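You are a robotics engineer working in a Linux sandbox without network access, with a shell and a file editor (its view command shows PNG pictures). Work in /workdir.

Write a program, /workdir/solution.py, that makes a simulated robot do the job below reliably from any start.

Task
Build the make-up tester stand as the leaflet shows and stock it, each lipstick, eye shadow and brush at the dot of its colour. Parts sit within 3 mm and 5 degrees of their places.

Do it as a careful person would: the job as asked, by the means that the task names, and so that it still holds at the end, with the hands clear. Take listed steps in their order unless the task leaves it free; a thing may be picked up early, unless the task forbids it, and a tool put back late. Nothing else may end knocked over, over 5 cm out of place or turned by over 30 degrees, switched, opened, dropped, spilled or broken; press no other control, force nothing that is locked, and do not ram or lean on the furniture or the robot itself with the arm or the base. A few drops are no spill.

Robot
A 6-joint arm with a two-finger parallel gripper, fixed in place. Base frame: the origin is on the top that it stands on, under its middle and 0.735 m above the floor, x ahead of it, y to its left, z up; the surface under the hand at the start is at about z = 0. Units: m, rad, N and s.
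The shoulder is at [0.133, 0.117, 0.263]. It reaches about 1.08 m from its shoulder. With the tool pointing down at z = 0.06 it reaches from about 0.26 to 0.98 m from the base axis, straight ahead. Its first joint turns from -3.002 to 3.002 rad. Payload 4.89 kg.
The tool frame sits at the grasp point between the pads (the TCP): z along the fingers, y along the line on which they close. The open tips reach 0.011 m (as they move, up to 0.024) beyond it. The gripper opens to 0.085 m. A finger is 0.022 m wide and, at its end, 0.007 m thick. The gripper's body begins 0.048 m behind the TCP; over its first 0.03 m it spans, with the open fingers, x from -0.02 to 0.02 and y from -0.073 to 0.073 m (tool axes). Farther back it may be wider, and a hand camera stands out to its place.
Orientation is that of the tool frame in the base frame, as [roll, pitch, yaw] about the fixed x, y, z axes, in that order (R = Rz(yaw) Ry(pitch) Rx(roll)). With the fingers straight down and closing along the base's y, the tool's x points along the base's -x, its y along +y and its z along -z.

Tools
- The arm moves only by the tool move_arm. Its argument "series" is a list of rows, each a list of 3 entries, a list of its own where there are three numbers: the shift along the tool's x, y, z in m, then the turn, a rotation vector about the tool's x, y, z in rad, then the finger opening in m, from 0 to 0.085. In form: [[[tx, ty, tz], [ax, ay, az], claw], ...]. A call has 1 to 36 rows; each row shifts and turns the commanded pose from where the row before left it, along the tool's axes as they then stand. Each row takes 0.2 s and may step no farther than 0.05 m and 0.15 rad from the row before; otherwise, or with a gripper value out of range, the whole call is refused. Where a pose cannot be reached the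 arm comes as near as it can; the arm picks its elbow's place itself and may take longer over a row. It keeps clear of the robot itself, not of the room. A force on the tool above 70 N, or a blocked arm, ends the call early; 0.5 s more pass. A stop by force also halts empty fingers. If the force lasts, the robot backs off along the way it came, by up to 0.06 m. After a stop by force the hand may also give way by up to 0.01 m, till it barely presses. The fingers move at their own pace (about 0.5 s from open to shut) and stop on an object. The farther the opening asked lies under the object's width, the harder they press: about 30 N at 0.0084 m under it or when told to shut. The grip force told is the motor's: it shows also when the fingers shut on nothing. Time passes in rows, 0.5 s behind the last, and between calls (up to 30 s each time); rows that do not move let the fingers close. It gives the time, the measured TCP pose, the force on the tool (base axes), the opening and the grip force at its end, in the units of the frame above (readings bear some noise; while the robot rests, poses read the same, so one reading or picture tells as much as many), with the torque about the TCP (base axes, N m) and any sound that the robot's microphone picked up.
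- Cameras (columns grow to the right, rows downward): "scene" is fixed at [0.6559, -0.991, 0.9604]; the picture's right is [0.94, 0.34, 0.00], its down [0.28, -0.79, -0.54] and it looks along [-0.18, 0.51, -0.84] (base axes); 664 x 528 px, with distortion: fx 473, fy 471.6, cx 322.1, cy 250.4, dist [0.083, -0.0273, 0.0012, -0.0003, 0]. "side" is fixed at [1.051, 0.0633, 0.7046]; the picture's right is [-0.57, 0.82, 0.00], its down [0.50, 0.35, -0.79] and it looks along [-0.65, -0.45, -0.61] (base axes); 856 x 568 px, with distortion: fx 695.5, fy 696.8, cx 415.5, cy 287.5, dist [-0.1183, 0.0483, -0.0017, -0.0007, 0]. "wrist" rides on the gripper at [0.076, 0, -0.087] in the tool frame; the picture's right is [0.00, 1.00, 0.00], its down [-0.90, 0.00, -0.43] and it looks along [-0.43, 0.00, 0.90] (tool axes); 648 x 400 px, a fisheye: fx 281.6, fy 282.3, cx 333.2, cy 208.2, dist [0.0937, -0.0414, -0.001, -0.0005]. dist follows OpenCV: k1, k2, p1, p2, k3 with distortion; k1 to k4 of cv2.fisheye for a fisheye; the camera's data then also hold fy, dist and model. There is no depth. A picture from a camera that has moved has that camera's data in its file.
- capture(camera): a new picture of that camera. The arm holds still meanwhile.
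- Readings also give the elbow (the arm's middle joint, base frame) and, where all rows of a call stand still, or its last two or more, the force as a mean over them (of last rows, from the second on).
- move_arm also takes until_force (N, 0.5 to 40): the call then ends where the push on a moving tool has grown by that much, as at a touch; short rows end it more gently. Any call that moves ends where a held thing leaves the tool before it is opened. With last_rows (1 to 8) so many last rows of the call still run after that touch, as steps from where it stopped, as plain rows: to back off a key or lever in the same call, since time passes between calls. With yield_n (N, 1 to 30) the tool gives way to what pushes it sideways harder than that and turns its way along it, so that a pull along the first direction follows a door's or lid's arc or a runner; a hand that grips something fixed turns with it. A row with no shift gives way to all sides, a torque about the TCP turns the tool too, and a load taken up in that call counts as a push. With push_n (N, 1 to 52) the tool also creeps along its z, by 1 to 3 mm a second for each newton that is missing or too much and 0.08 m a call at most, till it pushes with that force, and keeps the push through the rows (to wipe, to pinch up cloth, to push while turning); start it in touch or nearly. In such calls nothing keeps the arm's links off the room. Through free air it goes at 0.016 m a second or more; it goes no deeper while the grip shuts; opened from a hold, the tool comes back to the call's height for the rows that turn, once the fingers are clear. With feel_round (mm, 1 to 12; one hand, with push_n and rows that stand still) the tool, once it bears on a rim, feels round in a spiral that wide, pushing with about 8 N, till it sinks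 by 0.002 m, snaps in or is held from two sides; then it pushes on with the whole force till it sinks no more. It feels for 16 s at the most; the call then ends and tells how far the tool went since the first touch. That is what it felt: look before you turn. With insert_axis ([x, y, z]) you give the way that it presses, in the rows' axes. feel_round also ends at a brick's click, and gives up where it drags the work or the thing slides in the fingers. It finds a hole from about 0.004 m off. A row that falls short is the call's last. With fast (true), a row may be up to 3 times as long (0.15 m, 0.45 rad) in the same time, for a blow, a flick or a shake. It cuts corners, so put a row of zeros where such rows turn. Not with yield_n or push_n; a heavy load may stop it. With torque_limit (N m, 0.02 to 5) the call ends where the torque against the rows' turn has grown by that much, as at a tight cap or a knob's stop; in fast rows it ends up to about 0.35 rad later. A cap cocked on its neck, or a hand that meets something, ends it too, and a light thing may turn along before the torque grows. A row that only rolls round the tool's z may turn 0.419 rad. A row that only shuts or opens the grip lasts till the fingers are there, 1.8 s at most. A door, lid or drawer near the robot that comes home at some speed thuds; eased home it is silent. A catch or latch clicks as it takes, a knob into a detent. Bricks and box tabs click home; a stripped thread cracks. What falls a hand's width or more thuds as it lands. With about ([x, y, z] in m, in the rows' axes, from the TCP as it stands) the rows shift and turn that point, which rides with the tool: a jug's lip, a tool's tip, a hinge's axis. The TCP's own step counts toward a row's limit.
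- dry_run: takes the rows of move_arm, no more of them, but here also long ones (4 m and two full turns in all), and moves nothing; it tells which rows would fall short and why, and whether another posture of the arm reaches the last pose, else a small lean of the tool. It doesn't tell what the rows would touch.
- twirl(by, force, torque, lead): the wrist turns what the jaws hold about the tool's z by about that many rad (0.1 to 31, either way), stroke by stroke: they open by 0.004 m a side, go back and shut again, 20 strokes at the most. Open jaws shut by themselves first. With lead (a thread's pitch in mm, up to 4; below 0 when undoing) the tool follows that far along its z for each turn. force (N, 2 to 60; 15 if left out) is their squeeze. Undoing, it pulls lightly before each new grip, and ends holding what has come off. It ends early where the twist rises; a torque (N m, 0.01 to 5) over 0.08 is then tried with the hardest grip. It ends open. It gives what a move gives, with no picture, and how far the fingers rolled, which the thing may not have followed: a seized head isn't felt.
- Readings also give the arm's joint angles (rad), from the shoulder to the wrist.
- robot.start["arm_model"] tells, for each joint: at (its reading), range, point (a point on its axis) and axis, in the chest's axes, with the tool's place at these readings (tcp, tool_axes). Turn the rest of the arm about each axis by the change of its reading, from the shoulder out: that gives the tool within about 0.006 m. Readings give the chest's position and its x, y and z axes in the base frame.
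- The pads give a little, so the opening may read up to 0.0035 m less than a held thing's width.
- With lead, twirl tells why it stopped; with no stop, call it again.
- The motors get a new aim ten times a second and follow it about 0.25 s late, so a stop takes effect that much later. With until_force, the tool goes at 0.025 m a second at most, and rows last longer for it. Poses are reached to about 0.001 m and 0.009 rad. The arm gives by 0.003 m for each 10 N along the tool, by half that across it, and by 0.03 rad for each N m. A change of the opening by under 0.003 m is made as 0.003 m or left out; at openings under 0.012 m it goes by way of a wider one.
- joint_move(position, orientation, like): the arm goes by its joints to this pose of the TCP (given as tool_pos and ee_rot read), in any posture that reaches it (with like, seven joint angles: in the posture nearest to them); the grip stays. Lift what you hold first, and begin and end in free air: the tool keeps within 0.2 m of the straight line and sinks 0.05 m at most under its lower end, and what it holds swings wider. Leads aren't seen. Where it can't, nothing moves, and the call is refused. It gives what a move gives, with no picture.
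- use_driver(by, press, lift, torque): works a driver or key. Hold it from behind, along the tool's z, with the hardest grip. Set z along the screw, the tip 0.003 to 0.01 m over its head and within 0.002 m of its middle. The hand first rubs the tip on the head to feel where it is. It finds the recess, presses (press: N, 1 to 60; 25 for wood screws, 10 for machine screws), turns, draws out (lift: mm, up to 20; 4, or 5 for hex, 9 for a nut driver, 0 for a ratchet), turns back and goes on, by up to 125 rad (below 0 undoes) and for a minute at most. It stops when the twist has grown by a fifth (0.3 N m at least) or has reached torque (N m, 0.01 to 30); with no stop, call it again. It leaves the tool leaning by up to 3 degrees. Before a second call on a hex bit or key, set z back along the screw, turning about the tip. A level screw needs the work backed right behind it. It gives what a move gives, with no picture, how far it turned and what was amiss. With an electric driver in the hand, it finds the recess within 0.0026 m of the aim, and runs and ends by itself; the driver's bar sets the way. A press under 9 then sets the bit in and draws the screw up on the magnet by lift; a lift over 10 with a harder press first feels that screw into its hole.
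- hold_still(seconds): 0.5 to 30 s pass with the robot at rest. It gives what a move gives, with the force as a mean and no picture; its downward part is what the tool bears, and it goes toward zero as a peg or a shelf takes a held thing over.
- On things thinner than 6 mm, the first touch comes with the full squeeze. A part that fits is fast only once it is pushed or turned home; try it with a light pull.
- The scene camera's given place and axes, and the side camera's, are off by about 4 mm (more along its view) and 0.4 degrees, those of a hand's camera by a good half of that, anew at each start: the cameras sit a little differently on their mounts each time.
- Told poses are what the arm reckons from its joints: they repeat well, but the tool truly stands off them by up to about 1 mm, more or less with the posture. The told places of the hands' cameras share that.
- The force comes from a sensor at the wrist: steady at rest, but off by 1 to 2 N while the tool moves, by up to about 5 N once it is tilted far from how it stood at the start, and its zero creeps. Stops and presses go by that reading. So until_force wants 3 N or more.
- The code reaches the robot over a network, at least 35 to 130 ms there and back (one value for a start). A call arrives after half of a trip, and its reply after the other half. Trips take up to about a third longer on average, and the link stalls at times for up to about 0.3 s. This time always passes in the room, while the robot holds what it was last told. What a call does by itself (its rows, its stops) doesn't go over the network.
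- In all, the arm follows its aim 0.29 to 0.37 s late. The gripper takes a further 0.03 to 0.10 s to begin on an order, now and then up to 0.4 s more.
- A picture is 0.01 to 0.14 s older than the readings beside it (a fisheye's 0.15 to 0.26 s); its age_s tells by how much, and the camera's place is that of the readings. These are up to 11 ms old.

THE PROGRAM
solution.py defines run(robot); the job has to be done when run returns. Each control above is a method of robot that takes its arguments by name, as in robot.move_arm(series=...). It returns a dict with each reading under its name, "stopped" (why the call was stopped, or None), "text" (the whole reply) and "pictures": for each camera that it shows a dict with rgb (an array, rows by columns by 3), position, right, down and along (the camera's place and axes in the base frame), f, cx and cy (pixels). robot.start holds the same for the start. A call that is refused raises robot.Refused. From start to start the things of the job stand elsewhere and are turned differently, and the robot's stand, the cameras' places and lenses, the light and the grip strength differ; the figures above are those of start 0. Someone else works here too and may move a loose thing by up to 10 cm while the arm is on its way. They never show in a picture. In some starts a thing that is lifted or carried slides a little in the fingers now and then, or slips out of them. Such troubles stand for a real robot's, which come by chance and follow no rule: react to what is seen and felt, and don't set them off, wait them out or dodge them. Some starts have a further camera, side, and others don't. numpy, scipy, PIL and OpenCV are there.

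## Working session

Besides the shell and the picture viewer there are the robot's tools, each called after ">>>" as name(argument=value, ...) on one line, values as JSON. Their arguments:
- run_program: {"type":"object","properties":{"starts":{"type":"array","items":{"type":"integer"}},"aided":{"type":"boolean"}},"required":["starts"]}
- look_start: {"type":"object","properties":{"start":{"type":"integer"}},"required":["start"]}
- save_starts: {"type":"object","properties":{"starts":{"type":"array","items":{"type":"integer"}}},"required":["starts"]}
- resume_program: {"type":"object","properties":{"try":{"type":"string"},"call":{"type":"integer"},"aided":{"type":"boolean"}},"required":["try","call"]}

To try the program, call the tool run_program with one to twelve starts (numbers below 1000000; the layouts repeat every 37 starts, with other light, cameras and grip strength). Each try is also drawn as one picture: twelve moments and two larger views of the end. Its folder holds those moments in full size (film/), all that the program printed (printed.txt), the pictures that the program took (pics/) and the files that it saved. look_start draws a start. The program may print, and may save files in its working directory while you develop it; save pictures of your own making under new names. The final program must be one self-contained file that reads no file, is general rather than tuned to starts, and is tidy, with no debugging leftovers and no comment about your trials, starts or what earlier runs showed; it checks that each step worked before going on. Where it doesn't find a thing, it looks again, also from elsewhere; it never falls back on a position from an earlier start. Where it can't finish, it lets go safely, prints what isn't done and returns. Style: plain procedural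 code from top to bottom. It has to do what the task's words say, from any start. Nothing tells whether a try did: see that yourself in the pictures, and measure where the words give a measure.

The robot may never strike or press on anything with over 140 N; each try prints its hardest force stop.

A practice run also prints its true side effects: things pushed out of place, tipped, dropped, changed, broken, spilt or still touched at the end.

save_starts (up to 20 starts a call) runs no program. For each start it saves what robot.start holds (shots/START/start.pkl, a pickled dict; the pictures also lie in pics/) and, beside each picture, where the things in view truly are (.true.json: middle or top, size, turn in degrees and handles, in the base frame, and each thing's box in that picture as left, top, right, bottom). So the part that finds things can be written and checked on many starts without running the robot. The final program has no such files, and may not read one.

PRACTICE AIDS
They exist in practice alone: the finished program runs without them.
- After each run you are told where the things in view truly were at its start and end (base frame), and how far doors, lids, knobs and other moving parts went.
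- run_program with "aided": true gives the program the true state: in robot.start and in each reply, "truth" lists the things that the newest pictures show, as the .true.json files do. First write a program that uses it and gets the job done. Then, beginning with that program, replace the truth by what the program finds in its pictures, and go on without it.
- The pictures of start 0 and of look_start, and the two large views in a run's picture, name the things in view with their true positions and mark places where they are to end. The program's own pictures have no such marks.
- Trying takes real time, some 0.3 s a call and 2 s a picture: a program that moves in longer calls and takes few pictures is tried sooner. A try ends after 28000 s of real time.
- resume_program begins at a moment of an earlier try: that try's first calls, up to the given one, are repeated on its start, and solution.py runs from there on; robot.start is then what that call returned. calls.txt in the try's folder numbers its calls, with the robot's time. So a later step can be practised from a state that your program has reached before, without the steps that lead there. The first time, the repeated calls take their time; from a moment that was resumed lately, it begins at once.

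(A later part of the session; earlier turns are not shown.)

>>> run_program(starts=[7])

```text
start 7: the program ran to its end; ended at 590 s after 314 calls; force stops 0; side effects: ts post1 is still touched; picture: runs/009_start7/film.png
truly, at the start (base frame, m): tester stand base middle [0.403, -0.436, 0.012], turned 90.0 degrees; lipstick riser middle [0.45, -0.744, 0.018], turned 90.0 degrees; beige lipstick middle [0.34, -0.14, 0.04], turned 90.0 degrees; pink lipstick middle [0.285, -0.14, 0.04], turned 90.0 degrees; orange lipstick middle [0.34, -0.07, 0.04], turned 90.0 degrees; red lipstick middle [0.282, -0.224, 0.04], turned 94.0 degrees; purple lipstick middle [0.363, -0.264, 0.04], turned 137.0 degrees; brown lipstick middle [0.299, -0.009, 0.04], turned -124.0 degrees; blue eye shadow middle [0.463, -0.1, 0.013], turned 90.0 degrees; teal eye shadow middle [0.405, -0.22, 0.013], turned 90.0 degrees; green eye shadow middle [0.426, -0.041, 0.013], turned -103.0 degrees; yellow eye shadow middle [0.463, -0.18, 0.013], turned 90.0 degrees; grey eye shadow middle [0.405, -0.14, 0.013], turned 90.0 degrees; bronzer brush middle [0.327, -0.69, 0.071], turned 90.0 degrees; blush brush middle [0.326, -0.64, 0.067], turned 90.0 degrees; eye brush middle [0.327, -0.74, 0.062], turned 90.0 degrees
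truly, at the end (base frame, m): tester stand base middle [0.403, -0.436, 0.012], turned 90.0 degrees; lipstick riser middle [0.395, -0.459, 0.031], turned 91.0 degrees; beige lipstick middle [0.395, -0.541, 0.066], turned 30.0 degrees; pink lipstick middle [0.395, -0.508, 0.066], turned -165.0 degrees; orange lipstick middle [0.395, -0.475, 0.066], turned 166.0 degrees; red lipstick middle [0.395, -0.441, 0.066], turned -146.0 degrees; purple lipstick middle [0.394, -0.409, 0.066], turned -162.0 degrees; brown lipstick middle [0.394, -0.377, 0.066], turned -48.0 degrees; blue eye shadow middle [0.46, -0.538, 0.026], turned 15.0 degrees; teal eye shadow middle [0.459, -0.487, 0.026], turned 136.0 degrees; green eye shadow middle [0.459, -0.436, 0.026], turned -43.0 degrees; yellow eye shadow middle [0.458, -0.385, 0.026], turned 135.0 degrees; grey eye shadow middle [0.459, -0.334, 0.026], turned 1.0 degrees; bronzer brush middle [0.338, -0.698, 0.071], turned 81.0 degrees; blush brush middle [0.346, -0.648, 0.067], turned 82.0 degrees; eye brush middle [0.331, -0.747, 0.062], turned 81.0 degrees
```

```bash
cd /workdir/runs/009_start7; grep -v "sight" notes.txt | python3 -c "
import sys,re
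for l in sys.stdin:
    l=re.sub(r'(-?\d+\.\d\d)\d+',r'\1',l.rstrip()); l=l.replace(', ',' '); l=re.sub(r'the push on.*?N|it met.*?N','F',l); print(l[:170])" > /tmp/n.txt; wc /tmp/n.txt; sed -n 1,45p /tmp/n.txt; echo ...; sed -n '/=== blue/,/=== teal/p' /tmp/n.txt;  sed -n '/=== left post/,$p' /tmp/n.txt | head -70
```

```text
  242  2915 16271 /tmp/n.txt
  23.3 mount [0.80 0.59 0.73] [0.13 -0.27 -0.16] 0.23 0.68
  23.3 visit [0.34 -0.76 0.0]
  41.2 visit [0.36 -0.15 0.0]
  61.3 visit [0.61 -0.56 0.0]
  75.1 ===== riser
  81.4 confirm riser [-0.06 -0.08 -0.18] 0.91 0.79 0.61
  85.0 confirm riser [0.46 -0.14 0.21] 0.81 0.66 0.66
  85.0 confirm riser [-0.09 0.31 0.44] 0.85 0.75 0.66
  85.0 plan riser 0.06 0.0 [0.0 0.0 34.70] 0.04 at [449.96 -743.62 3.39] [-0.00 -0.00]
  91.6 grip None [-0.21 -0.26 0.10] 0.03 32.4 [0.4 0.1 0.0]
  93.1 lifted 0.03 [0.7 -0.2 -1.8]
  99.0 hold [0.15 0.08 0.00] [0.00 -0.04 -0.01] 0.71 0.51
  99.0 hold [-0.51 0.12 0.69] [0.00 0.35 -0.02] 0.81 0.58
  99.0 host base [-0.07 -0.00 0.01] [0.0 0.0 -0.05] 0.96 0.35
 101.7 over [-0.84 -0.13 9.88]
 103.2 touch stopped in row 3: the force on the tool changed by as much as was asked; the commanded pose now lies on the row's line as far along as the tool got [0.05 -0.
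 106.6 confirm riser [-0.34 0.01 0.07] 0.55 0.93 0.93
 106.6 PLACED riser True [0.07 0.16 0.07] [-0.00 0.00]
 106.6 ===== beige lipstick
 111.6 confirm beige lipstick [0.82 0.77 -0.13] 0.73 0.58 0.58
 115.7 confirm beige lipstick [0.65 0.16 2.86] 0.89 0.58 0.58
 115.7 confirm beige lipstick [-0.75 -0.30 -1.30] 0.85 0.56 0.56
 115.7 plan beige lipstick 0.31 0.0 [0.0 0.0 43.40] 0.03 at [339.93 -139.12 4.54] [-0.00 -0.0]
 123.7 grip None [0.35 -0.05 0.05] 0.01 26.1 [0.3 -0.3 0.0]
 125.4 lifted 0.01 [0.7 -0.1 -0.3]
 130.5 hold [0.37 -0.13 -0.00] [0.04 0.00 -0.0] 0.54 0.39
 130.5 hold [0.19 -0.16 -0.25] [0.03 0.42 0.00] 0.56 0.41
 130.5 host base [0.14 0.42 0.00] [0.0 -0.0 -0.00] 0.97 0.61
 130.5 host riser [-0.31 0.16 0.00] [0.0 -0.0 -0.00] 0.75 0.29
 133.2 over [-0.41 -0.01 17.42]
 134.9 touch stopped in row 2: the force on the tool changed by as much as was asked; the commanded pose now lies on the row's line as far along as the tool got [0.58 0.0
 138.9 confirm beige lipstick [0.72 0.72 1.23] 0.66 0.48 0.40
 138.9 PLACED beige lipstick True [0.45 -0.41 1.23] [-0.00 -0.00]
 138.9 ===== pink lipstick
 145.0 confirm pink lipstick [0.49 0.05 0.25] 0.70 0.70 0.70
 149.1 confirm pink lipstick [-0.46 0.18 -1.05] 0.73 0.77 0.77
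 149.1 confirm pink lipstick [0.35 -0.11 0.44] 0.69 0.73 0.73
 149.1 plan pink lipstick 0.42 15.0 [3.85 -1.03 42.88] 0.03 at [284.82 -139.13 3.80] [0.00 -0.00]
 157.1 grip None [0.01 -0.10 -0.13] 0.01 27.8 [0.6 0.5 0.6]
 158.7 lifted 0.01 [1.0 0.0 0.1]
 164.5 hold [-0.43 0.33 -0.01] [0.00 0.00 0.00] 0.44 0.30
 164.5 hold [-0.89 0.37 -0.70] [-0.00 1.48 -0.00] 0.60 0.42
 164.5 host base [0.00 -0.24 -0.00] [0.00 -0.0 0.01] 1.0 0.47
 164.5 host riser [0.35 -0.17 -0.00] [0.0 -0.0 0.02] 0.99 0.51
 167.2 over [-0.23 -0.13 18.47]
...
 326.2 ===== blue eye shadow
 330.8 confirm blue eye shadow [0.39 0.19 1.36] 0.85 1.0 1.0
 334.8 confirm blue eye shadow [-0.16 0.09 -0.52] 0.92 0.93 0.93
 334.8 confirm blue eye shadow [0.05 -0.06 0.07] 0.88 0.94 0.94
 334.8 plan blue eye shadow 0.04 0.0 [0.0 0.0 31.12] 0.05 at [462.93 -98.96 4.41] [-0.00 0.00]
 341.1 grip None [-0.33 1.02 -0.05] 0.03 36.9 [0.8 -0.4 1.6]
 342.6 lifted 0.03 [1.1 -0.5 0.1]
 347.5 hold [-1.03 0.43 -0.00] [-0.00 -0.00 -0.00] 0.77 0.66
 347.5 hold [-2.59 0.38 1.32] [0.01 6.26 -0.04] 0.58 0.5
 347.5 host base [0.05 0.44 0.03] [-0.0 -0.00 -0.00] 0.98 0.46
 350.2 over [0.45 0.37 10.36]
 351.6 touch stopped in row 2: the force on the tool changed by as much as was asked; the commanded pose now lies on the row's line as far along as the tool got [0.37 -0.
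 355.0 confirm blue eye shadow [0.29 0.05 0.56] 0.59 0.87 0.73
 355.0 PLACED blue eye shadow True [-0.40 -0.03 0.56] [-0.00 0.00]
 355.0 ===== teal eye shadow
 471.1 ===== left post
 478.0 confirm left post [0.29 -0.16 0.68] 0.74 0.57 0.49
 481.1 confirm left post [-0.39 -1.21 -2.27] 0.26 0.82 0.75
 481.1 confirm left post [-0.26 2.12 0.99] 0.46 0.49 0.42
 481.1 plan left post 0.05 0.0 [0.0 0.0 120.48] 0.02 at [327.00 -843.53 3.78] [0.00 -0.00]
 488.8 grip None [-0.09 0.52 -0.23] 0.01 31.9 [0.7 -0.2 0.7]
 490.6 lifted 0.01 [1.4 -0.6 -4.4]
 498.2 hold [-0.65 -0.10 -0.00] [-0.07 -0.00 0.01] 0.53 0.34
 498.2 hold [6.57 -0.46 -0.14] [-0.10 -3.23 0.00] 0.76 0.48
 498.2 host base [-0.26 0.01 -0.00] [0.0 0.0 -0.06] 0.91 0.14
 500.9 over [0.12 0.26 23.74]
 502.8 touch stopped in row 2: the force on the tool changed by as much as was asked; the commanded pose now lies on the row's line as far along as the tool got [-0.62 0.
 506.5 confirm left post [-0.37 -1.61 0.13] 0.24 0.70 0.64
 506.5 PLACED left post True [-2.23 0.46 0.13] [0.00 0.00]
 506.5 ===== right post
 512.4 confirm right post [-6.37 -7.60 -1.25] 0.59 0.62 0.55
 512.4 neighbour eye brush True
 515.6 confirm right post [4.72 -2.58 0.04] 0.38 0.77 0.66
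 515.6 confirm right post [-4.82 1.94 -0.52] 0.37 0.51 0.45
 515.6 plan right post 0.07 0.0 [0.0 0.0 120.48] 0.02 at [322.03 -803.50 0.66] [0.01 -0.00]
 527.7 grip None [0.03 -0.27 0.03] 0.01 37.6 [0.1 0.2 2.3]
 538.1 confirm right post [1.81 2.00 0.11] 0.66 0.68 0.59
 541.2 confirm right post [-0.94 -1.05 1.32] 0.25 0.81 0.73
 541.2 confirm right post [-0.27 1.82 2.20] 0.43 0.67 0.60
 541.2 plan right post 0.06 0.0 [0.0 0.0 120.48] 0.02 at [322.63 -800.72 4.30] [0.00 -0.00]
 548.6 grip None [0.98 0.25 -0.92] 0.01 32.2 [2.0 -0.4 3.7]
 550.5 lifted 0.01 [0.9 -0.3 -0.5]
 557.9 hold [0.87 -0.27 0.01] [-0.11 0.06 0.01] 0.86 0.53
 557.9 hold [-1.14 -0.29 1.20] [-0.07 0.49 0.01] 0.86 0.54
 557.9 host base [-0.67 0.05 -0.00] [0.0 0.0 -0.19] 0.77 0.31
 560.6 over [0.77 -0.15 23.55]
 562.4 touch stopped in row 2: the force on the tool changed by as much as was asked; the commanded pose now lies on the row's line as far along as the tool got [-0.04 -0
 563.5 pushed stopped in row 2: the force on the tool changed by as much as was asked; the commanded pose now lies on the row's line as far along as the tool got 2.55 [0.
 565.4 hold [-0.14 -0.13 0.00] [0.02 0.03 -0.00] 0.80 0.49
 565.4 hold [-3.28 -0.12 0.25] [0.02 1.51 -0.01] 0.78 0.49
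 565.4 host base [0.22 -0.05 -0.00] [0.0 0.0 -0.00] 0.88 0.35
 566.8 over [-0.12 -0.08 23.65]
 568.6 touch stopped in row 2: the force on the tool changed by as much as was asked; the commanded pose now lies on the row's line as far along as the tool got [-0.38 0.
 569.8 pushed stopped in row 2: the force on the tool changed by as much as was asked; the commanded pose now lies on the row's line as far along as the tool got 2.27 [1.
 571.6 hold [0.05 -0.19 0.00] [-0.01 0.04 -0.00] 0.81 0.51
 571.6 hold [-1.40 -0.12 0.73] [0.00 0.41 -0.00] 0.82 0.52
 571.6 host base [0.02 -0.10 -0.00] [0.0 0.0 0.04] 0.75 0.30
 573.0 over [-0.22 0.33 23.68]
 574.9 touch stopped in row 2: the force on the tool changed by as much as was asked; the commanded pose now lies on the row's line as far along as the tool got [-0.38 -0
 576.0 pushed stopped in row 2: the force on the tool changed by as much as was asked; the commanded pose now lies on the row's line as far along as the tool got 2.18 [1.
 577.9 hold [0.54 -0.09 0.01] [-0.02 0.04 -0.00] 0.67 0.43
 577.9 hold [-2.14 -0.26 1.39] [-0.09 0.81 0.00] 0.83 0.55
 577.9 host base [-0.25 -0.08 -0.00] [0.0 0.0 -0.13] 0.85 0.33
 579.3 over [0.97 0.71 23.88]
 581.2 touch stopped in row 2: the force on the tool changed by as much as was asked; the commanded pose now lies on the row's line as far along as the tool got [-0.08 -0
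 582.3 pushed stopped in row 2: the force on the tool changed by as much as was asked; the commanded pose now lies on the row's line as far along as the tool got 3.38 [1.
 584.0 hold [0.03 0.50 0.00] [-0.04 0.04 -0.00] 0.85 0.52
 584.0 hold [-1.28 0.47 0.33] [-0.05 0.47 -0.00] 0.76 0.57
 584.0 host base [0.48 0.07 -0.00] [0.0 0.0 0.15] 0.81 0.32
 585.4 over [-0.37 -0.24 24.29]
 587.2 touch stopped in row 2: the force on the tool changed by as much as was asked; the commanded pose now lies on the row's line as far along as the tool got [-1.13 0.
 588.3 pushed stopped in row 2: the force on the tool changed by as much as was asked; the commanded pose now lies on the row's line as far along as the tool got 3.10 [1.
 590.0 hold [0.28 -0.42 0.01] [0.00 0.05 -0.00] 0.73 0.46
 590.0 hold [-2.45 -0.46 0.81] [-0.01 1.10 -0.00] 0.72 0.56
 590.0 host base [-0.53 0.28 0.00] [0.0 -0.0 -0.04] 0.70 0.27
 590.0 FAILED right post
```

View /workdir/runs/009_start7/film.png

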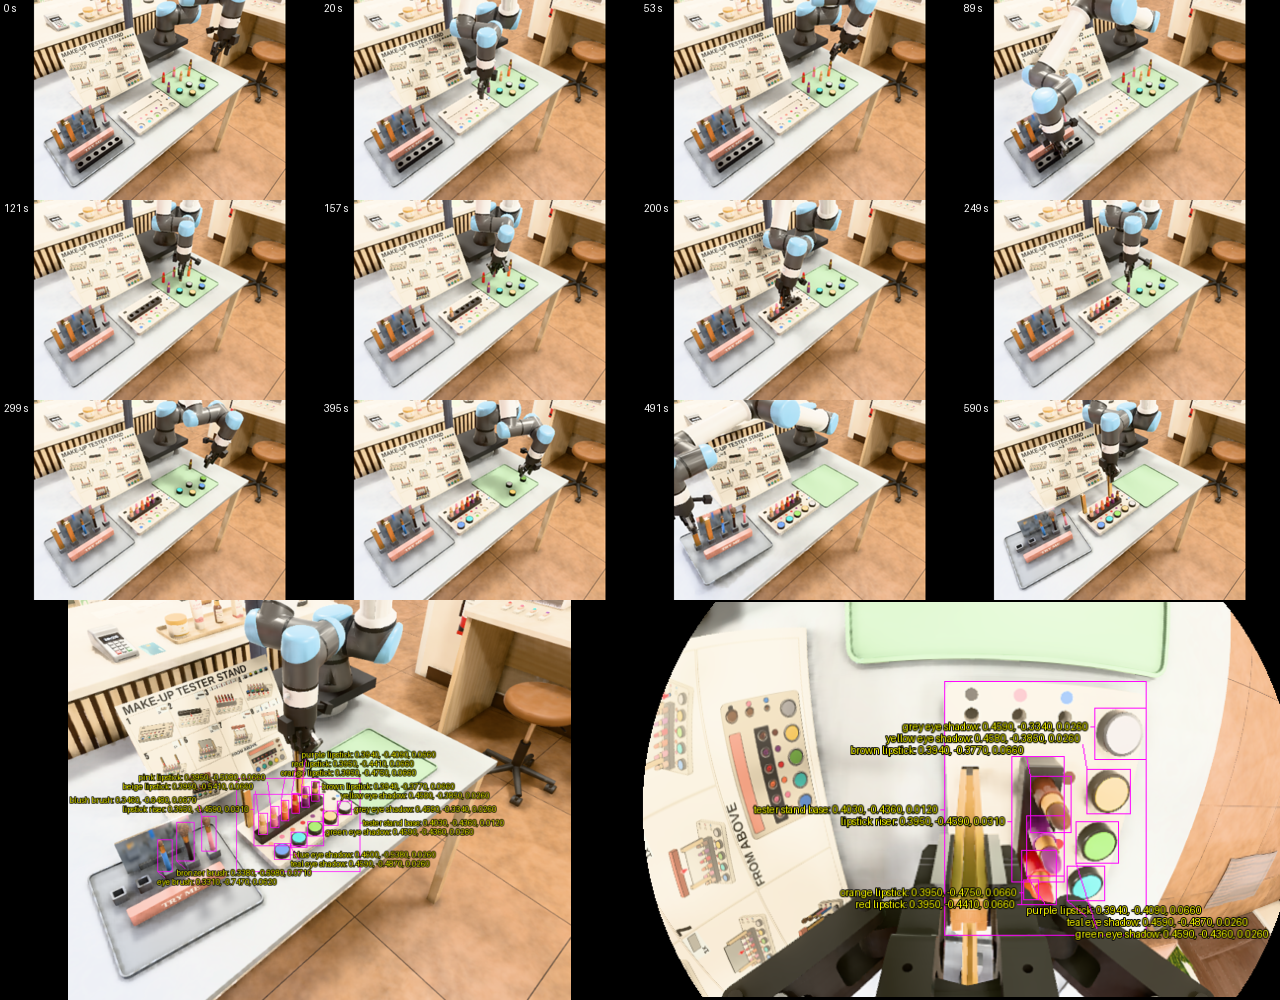

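```bash
cd /workdir; ls; wc -l src/*.py dev/*.py; cat dev/build.sh; cat src/a_head.py src/b_blocks.py src/b_shapes.py
```

```text
dev
pics
runs
shots
solution.py
src
start0
v
    79 src/a_head.py
   101 src/b_blocks.py
   148 src/b_shapes.py
    89 src/c_things.py
   194 src/d_camera.py
    90 src/e_arm.py
   138 src/f_find.py
   136 src/g_plan.py
   199 src/h_look.py
    89 src/i_grip.py
   219 src/j_work.py
    75 src/k_leaflet.py
    12 src/y_start.py
  1304 dev/_lib.py
    45 dev/ba.py
    51 dev/cam.py
    37 dev/col.py
    27 dev/data.py
    28 dev/dbg.py
    55 dev/dims.py
     4 dev/edit.py
    41 dev/exp1.py
    13 dev/exp2.py
    19 dev/exp3.py
    43 dev/exp_common.py
    26 dev/fake.py
    13 dev/foot.py
    29 dev/hooks.py
    18 dev/leaf.py
    19 dev/lib0.py
    15 dev/mont.py
    11 dev/plate.py
    25 dev/t1.py
     9 dev/t10.py
    19 dev/t11.py
    10 dev/t12.py
     7 dev/t2.py
    17 dev/t3.py
    14 dev/t4.py
    20 dev/t5.py
    22 dev/t6.py
     7 dev/t7.py
    32 dev/t8.py
    23 dev/t9.py
     7 dev/tr.py
  3579 total
#!/bin/bash
# usage: dev/build.sh [experiment file]
cd /workdir; cat src/*.py dev/hooks.py $1 > solution.py; python3 -m pyflakes solution.py 2>/dev/null | grep -v redefinition | head; python3 -c "import ast;ast.parse(open('solution.py').read())"
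"""Build the make-up tester stand and stock it.

The steps follow the leaflet: riser, lipsticks, eye shadows, posts, mirror, header, brushes.
Every part is found in the hand camera's pictures, looked at again just before it is gripped,
measured in the fingers, felt into its seat and then looked at once more.

Lengths are in metres, except in the tables of shapes, which are in millimetres.
A pose is a 4 x 4 matrix in the robot's base frame. A part's origin is the middle of its foot.
"""
from itertools import product
from types import SimpleNamespace

import cv2
import numpy as np
from scipy.optimize import least_squares
from scipy.spatial.transform import Rotation

MM = 0.001
X, Y, Z = np.eye(3)


# ------------------------------------------------------------------ geometry

def turn(vector):
    return cv2.Rodrigues(np.array(vector, float))[0]


def turn_of(matrix):
    return Rotation.from_matrix(matrix).as_rotvec()


def pose_of(position=(0, 0, 0), axes=np.eye(3)):
    pose = np.eye(4)
    pose[:3, :3] = axes
    pose[:3, 3] = position
    return pose


def upright(x, y, z, yaw=0.0):
    return pose_of((x, y, z), turn(Z * yaw))


def shifted(pose, shift):
    return pose_of(pose[:3, 3] + shift, pose[:3, :3])


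def inverse(pose):
    return pose_of(-pose[:3, 3] @ pose[:3, :3], pose[:3, :3].T)


def carried(pose, points):
    return np.asarray(points) @ pose[:3, :3].T + pose[:3, 3]


def yaw_of(pose):
    return np.arctan2(pose[1, 0], pose[0, 0])


def length(vectors):
    return np.linalg.norm(vectors, axis=-1)


def unit(vectors):
    return vectors / np.maximum(length(vectors), 1e-12)[..., None]


def wrapped(angle, period=2 * np.pi):
    return (angle + period / 2) % period - period / 2


def angle_between(a, b):
    return np.arccos(np.clip(unit(a) @ unit(b), -1, 1))


def circle(count):
    """Unit vectors all round the z axis."""
    angles = (np.arange(count) + 0.5) * 2 * np.pi / count
    return np.stack([np.cos(angles), np.sin(angles), 0 * angles], 1)

# ------------------------------------------------------------------ blocks
# A block is [middle, nine numbers of its axes, half sizes, radius of the edges along its z].

NOTHING = np.empty((0, 16))


def block(x, y, z, radius=0.0):
    """A block from its spans in millimetres; a single number stands for a span about zero."""
    spans = np.array([(-s / 2, s / 2) if np.isscalar(s) else sorted(s) for s in (x, y, z)], float) * MM
    return np.r_[spans.mean(1), np.eye(3).ravel(), np.ptp(spans, axis=1) / 2, radius * MM]


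def rod(width, z):
    return block(width, width, z, width / 2)


def block_parts(blocks):
    """Middle, axes, the half sizes without the rounding, and the radius."""
    axes = blocks[..., 3:12].reshape(blocks.shape[:-1] + (3, 3))
    return blocks[..., :3], axes, blocks[..., 12:15] - blocks[..., 15:] * (1, 1, 0), blocks[..., 15:]


def placed(pose, blocks):
    """Blocks carried to a pose, or to each of many poses."""
    pose, blocks = np.asarray(pose)[..., None, :, :], np.asarray(blocks)
    middles = (pose[..., :3, :3] @ blocks[:, :3, None])[..., 0] + pose[..., :3, 3]
    axes = (pose[..., :3, :3] @ block_parts(blocks)[1]).reshape(middles.shape[:-1] + (9,))
    return np.concatenate([middles, axes, np.broadcast_to(blocks[:, 12:], middles.shape[:-1] + (4,))], -1)


def extent(blocks, ways):
    """How far blocks reach out from their middles in some directions."""
    _, axes, core, radius = block_parts(blocks)
    local = np.abs(ways @ axes)
    return (local * core[..., None, :]).sum(-1) + radius * np.hypot(local[..., 0], local[..., 1])


def bottom_of(blocks):
    return (blocks[:, 2] - extent(blocks, Z[None])[:, 0]).min()


def nearest_in(blocks, points):
    middle, axes, core, radius = block_parts(blocks)
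    local = ((points - middle)[..., None, :] @ axes)[..., 0, :]
    inside = np.clip(local, -core, core)
    over = (local - inside) * (1, 1, 0)
    return middle + (axes @ (inside + unit(over) * np.minimum(length(over)[..., None], radius))[..., None])[..., 0]


def block_points(blocks, step):
    """Points all over the faces of some blocks."""
    points = []
    for b in blocks:
        spans = [np.linspace(-h, h, int(np.ceil(2 * h / step)) + 1) for h in b[12:15]]
        grid = np.stack(np.meshgrid(*spans), -1).reshape(-1, 3)
        grid = grid[(np.abs(grid) > b[12:15] - 1e-9).any(1)]
        points.append(nearest_in(b, b[:3] + grid @ block_parts(b)[1].T))
    return np.vstack(points)


def clearance(first, second, most=0.03):
    """For each of several sets of blocks, its least distance from the blocks of the second; negative if they meet."""
    apart_boxes = (np.abs(first[..., :, None, :3] - second[..., None, :, :3])
                   - extent(first, np.eye(3))[..., :, None, :] - extent(second, np.eye(3))[..., None, :, :])
    which, i, j = np.nonzero(apart_boxes.max(-1) < most)
    a, b = first[which, i], second[j] if second.ndim == 2 else second[which, j]
    sides_a, sides_b = (block_parts(s)[1].swapaxes(1, 2) for s in (a, b))
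    ways, on_a = [sides_a, sides_b, np.cross(sides_a[:, :, None], sides_b[:, None]).reshape(-1, 9, 3)], a[:, :3]
    for _ in range(3):
        on_b = nearest_in(b, on_a)
        on_a = nearest_in(a, on_b)
        ways.append((on_a - on_b)[:, None])
    ways = np.concatenate(ways, 1)
    ways = np.where(length(ways)[..., None] > 1e-6, unit(ways), Z)
    gaps = np.abs(np.einsum("pwi,pi->pw", ways, a[:, :3] - b[:, :3])) - extent(a, ways) - extent(b, ways)
    least = np.full(len(first), most)
    np.minimum.at(least, which, gaps.max(1, initial=-1))
    return least


def hidden_by(blocks, points, eye, grow=0.0):
    """Which points lie in or behind some blocks as seen from the eye."""
    blocks, hidden, ways = np.reshape(blocks, (-1, 16)), np.zeros(len(points), bool), eye - points
    share = np.clip(((blocks[:, :3] - eye) @ -ways.T) / (ways ** 2).sum(1), 0, 1)
    miss = ((blocks[:, :3] - eye) ** 2).sum(1)[:, None] + share * (share * (ways ** 2).sum(1)
                                                                   + 2 * (blocks[:, :3] - eye) @ ways.T)
    i, j = np.nonzero(miss < (length(blocks[:, 12:15])[:, None] + 0.002) ** 2)
    middle, axes, core, _ = block_parts(blocks[i])
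    start, way = (((v[:, None] @ axes)[:, 0]) for v in (points[j] - middle, ways[j]))
    way[np.abs(way) < 1e-9] = 1e-9
    half = blocks[i, 12:15] + grow
    enter, leave = np.sort([(-half - start) / way, (half - start) / way], 0)
    flat = (way[:, :2] ** 2).sum(1)
    near = -(start * way)[:, :2].sum(1) / flat
    chord = np.sqrt(np.maximum(near ** 2 - ((start[:, :2] ** 2).sum(1) - half[:, 0] ** 2) / flat, 0))
    is_round = core[:, :2].max(1) < 1e-9
    enter[is_round, :2], leave[is_round, :2] = (near - chord)[is_round, None], (near + chord)[is_round, None]
    hidden[j[np.maximum(enter.max(1), 0) < np.minimum(leave.min(1), 1)]] = True
    return hidden



# ------------------------------------------------------------------ shapes
# An edge point is [place, direction, normal of one face, normal of the other face].

def line_edge(a, b, face, other, step=3.0):
    a, b = np.array(a, float), np.array(b, float)
    count = max(2, int(length(b - a) / step))
    share = (np.arange(count)[:, None] + 0.75) / (count + 0.5)
    return np.hstack([(a + share * (b - a)) * MM, np.tile(np.r_[unit(b - a), face, other], (count, 1))])


def ring_edge(x, y, z, radius, face=Z, outward=False, count=20):
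    out = circle(count)
    faces = np.tile(face, (count, 1)) * 1.0
    return np.hstack([(out * radius + (x, y, z)) * MM, np.cross(Z, out), faces, out if outward else faces])


def rim_edge(corners, z, step=3.0):
    """The outline of a figure on a face that looks up."""
    pairs = zip(corners, corners[1:] + corners[:1])
    return np.vstack([line_edge((*a, z), (*b, z), Z, Z, step) for a, b in pairs])


def rectangle(x, y, long, wide):
    return [(x + i * long / 2, y + j * wide / 2) for i, j in ((-1, -1), (1, -1), (1, 1), (-1, 1))]


def box_edges(long, wide, high, step=4.0):
    half, middle, edges = np.array([long, wide, high]) / 2, Z * high / 2, []
    for along, first, second in ((X, Y, Z), (Y, Z, X), (Z, X, Y)):
        reach = along * (half - 1.0)
        for i in (-1, 1):
            for j in (-1, 1):
                at = middle + (i * first + j * second) * half
                edges.append(line_edge(at - reach, at + reach, i * first, j * second,
                                       min(step, length(reach) / 4)))
    return np.vstack(edges)


def shape_of(blocks, edges, profile=(), balls=(), opaque=None):
    """A round thing's profile holds stretches of (height, radius), its balls are (height, radius, half length).

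    The opaque blocks hide the shape's own edges.
    """
    return SimpleNamespace(blocks=np.array(blocks), edges=np.vstack(edges), profile=profile, balls=np.array(balls) * MM,
                           opaque=np.array(blocks if opaque is None else opaque))


# The base, seen from its front: x to the right, y to the back.
BASE_TOP = 22.5
WELL_FLOOR = 16.5
ROW_X = -22.0
RISER_HOLES = [-82.5 + 33 * i for i in range(6)]
WELLS = [(-102.0 + 51 * i, -56.0) for i in range(5)]
LIPSTICK_DOTS = [(ROW_X + x, -19.0) for x in RISER_HOLES]
POST_HOLES = [(ROW_X - 82, 63.0), (ROW_X + 82, 63.0)]
BRUSH_HOLES = [(110.0, -10.0), (110.0, 26.0), (110.0, 62.0)]
BRUSH_DOTS = [(125.5, y) for _, y in BRUSH_HOLES]


def base_shape():
    edges = [ring_edge(x, y, BASE_TOP, 6.0) for x, y in LIPSTICK_DOTS]
    edges += [ring_edge(x, y, WELL_FLOOR, 7.8) for x, y in WELLS[:4]]
    edges += [ring_edge(x, y, BASE_TOP, 4.9) for x, y in BRUSH_DOTS]
    edges += [ring_edge(x, y, BASE_TOP, 5.6) for x, y in BRUSH_HOLES]
    edges += [rim_edge(rectangle(x, y, 18.4, 14.4), BASE_TOP, 2.0) for x, y in POST_HOLES]
    return shape_of([block(270, 164, (0, BASE_TOP), 10)], edges, opaque=NOTHING)


def riser_shape():
    edges = [ring_edge(x, 0, 27.5, 9.3, count=24) for x in RISER_HOLES] + [box_edges(199, 29.4, 27.3)]
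    return shape_of([block(200, 30, (0, 28))], edges)


def lipstick_shape():
    edges = [ring_edge(0, 0, 0, 8.6, -Z, True), ring_edge(0, 0, 40.3, 8.5, Z, True),
             ring_edge(0, 0, 40.3, 7.3, 0 * Z, True), ring_edge(0, 0, 52.5, 7.2, Z, True),
             ring_edge(0, 0, 52.5, 6.0, 0 * Z, True)]
    profile = [[(1, 8.6), (39, 8.6)], [(41, 7.2), (52, 7.2)], [(53, 6), (61, 6)]]
    case = [rod(17.6, (0, 40)), rod(14.6, (40, 52.5))]
    return shape_of(case + [rod(12, (52.5, 68)), rod(7, (68, 72))], edges, profile, [(61.5, 6, 9.9)],
                    case + [rod(12, (52.5, 65))])


def shadow_shape():
    edges = [ring_edge(0, 0, 0, 17.7, -Z, True, 36), ring_edge(0, 0, 17.2, 17.7, Z, True, 48),
             ring_edge(0, 0, 17.4, 15.2, count=48)]
    return shape_of([rod(36, (0, 18))], edges, [[(1, 17.7), (16.5, 17.7)]])


def post_shape():
    side = [(8.9, -6.7), (8.9, -2.6), (3.4, -2.6), (3.4, 2.6), (8.9, 2.6), (8.9, 6.7)]
    edges = [rim_edge(side + [(-x, -y) for x, y in side], 133.6, 1.5)]
    edges += [line_edge((8.9 * i, 6.7 * j, 2), (8.9 * i, 6.7 * j, 132), X * i, Y * j) for i in (-1, 1) for j in (-1, 1)]
    edges += [line_edge((-8, 6.7 * j, 0), (8, 6.7 * j, 0), -Z, Y * j, 2.0) for j in (-1, 1)]
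    return shape_of([block(18, 14, (0, 134))], edges)


def mirror_shape():
    return shape_of([block(155, 3, (0, 104))], [box_edges(154.7, 3, 103.4)])


def header_shape():
    return shape_of([block(200, 23, (0, 34))], [box_edges(199, 22.6, 34)])


def brush_shape(ferrule, head, tall):
    half = (tall - 97) / 2
    edges = [ring_edge(0, 0, 0, 5.2, -Z, True, 16), ring_edge(0, 0, 80, 5.2, 0 * Z, True, 16)]
    stem = [rod(10.4, (0, 84)), rod(ferrule, (84, 102))]
    return shape_of(stem + [rod(0.75 * head, (102, tall)), rod(head, (107, tall - 6))], edges,
                    [[(1, 5.2), (79, 5.2)], [(81, 5.2), (99, ferrule / 2)]], [(tall - half, head / 2, half)],
                    stem + [rod(0.8 * head, (tall - 1.6 * half, tall - 0.4 * half))])


HOLDERS = {"post": [block(28, 28, (-4, 21))], "brush": [rod(34, (-4, 21))], "mirror": [block(110, 20, (-4, 18))]}


def tip_reach(gap):
    """How far the finger tips stand out beyond the TCP at this opening."""
    return 0.011 + np.sqrt(0.0575 ** 2 - (gap / 2 - 0.0055) ** 2) - 0.044


def hand_blocks(gap):
    """The hand in the tool frame. The two pads come first."""
    side, tip = gap / 2 / MM, tip_reach(gap) / MM
    knuckle = 64 + 0.25 * side
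    blocks = [block(22, (s * side, s * (side + 7.5)), (tip - 37.5, tip)) for s in (-1, 1)]
    for s in (-1, 1):
        blocks += [block(15, (s * (side + 5), s * (side + 13)), (tip - 38, tip - 16)),
                   block(27, (s * (side + 1), s * (side + 31)), (tip - 56, tip - 37)),
                   block(38, (s * (0.5 * side + 6), s * (0.5 * (side + 31 + knuckle))), (tip - 72, tip - 50))]
    return np.array(blocks + [block(40, 2 * knuckle, (-98, -58)), block(40, 56, (-60, -48)), rod(82, (-298, -86)),
                              block((36, 98), 30, (-127, -84)), block((-60, -36), 38, (-127, -80))])


# The leaflet's frame lies in its sheet: x along the lower edge, z up the sheet, y to its back.
LEAFLET_LEAN = pose_of(axes=turn(-X * np.radians(30)))


def leaflet_shape():
    def frame(x0, x1, z0, z1):
        corners = [(x0, 0, z0), (x1, 0, z0), (x1, 0, z1), (x0, 0, z1)]
        return [line_edge(a, b, -Y, -Y, 6.0) for a, b in zip(corners, corners[1:] + corners[:1])]

    edges = frame(-210, 210, 3, 303) + frame(45, 159, 14, 80) + frame(51, 134, 67, 77) + frame(51, 134, 45, 58)
    foot = placed(inverse(LEAFLET_LEAN), [block(422, (2, 200), (0, 4))])
    return shape_of([block(422, (0, 4), (0, 305)), foot[0]], edges, opaque=NOTHING)
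```

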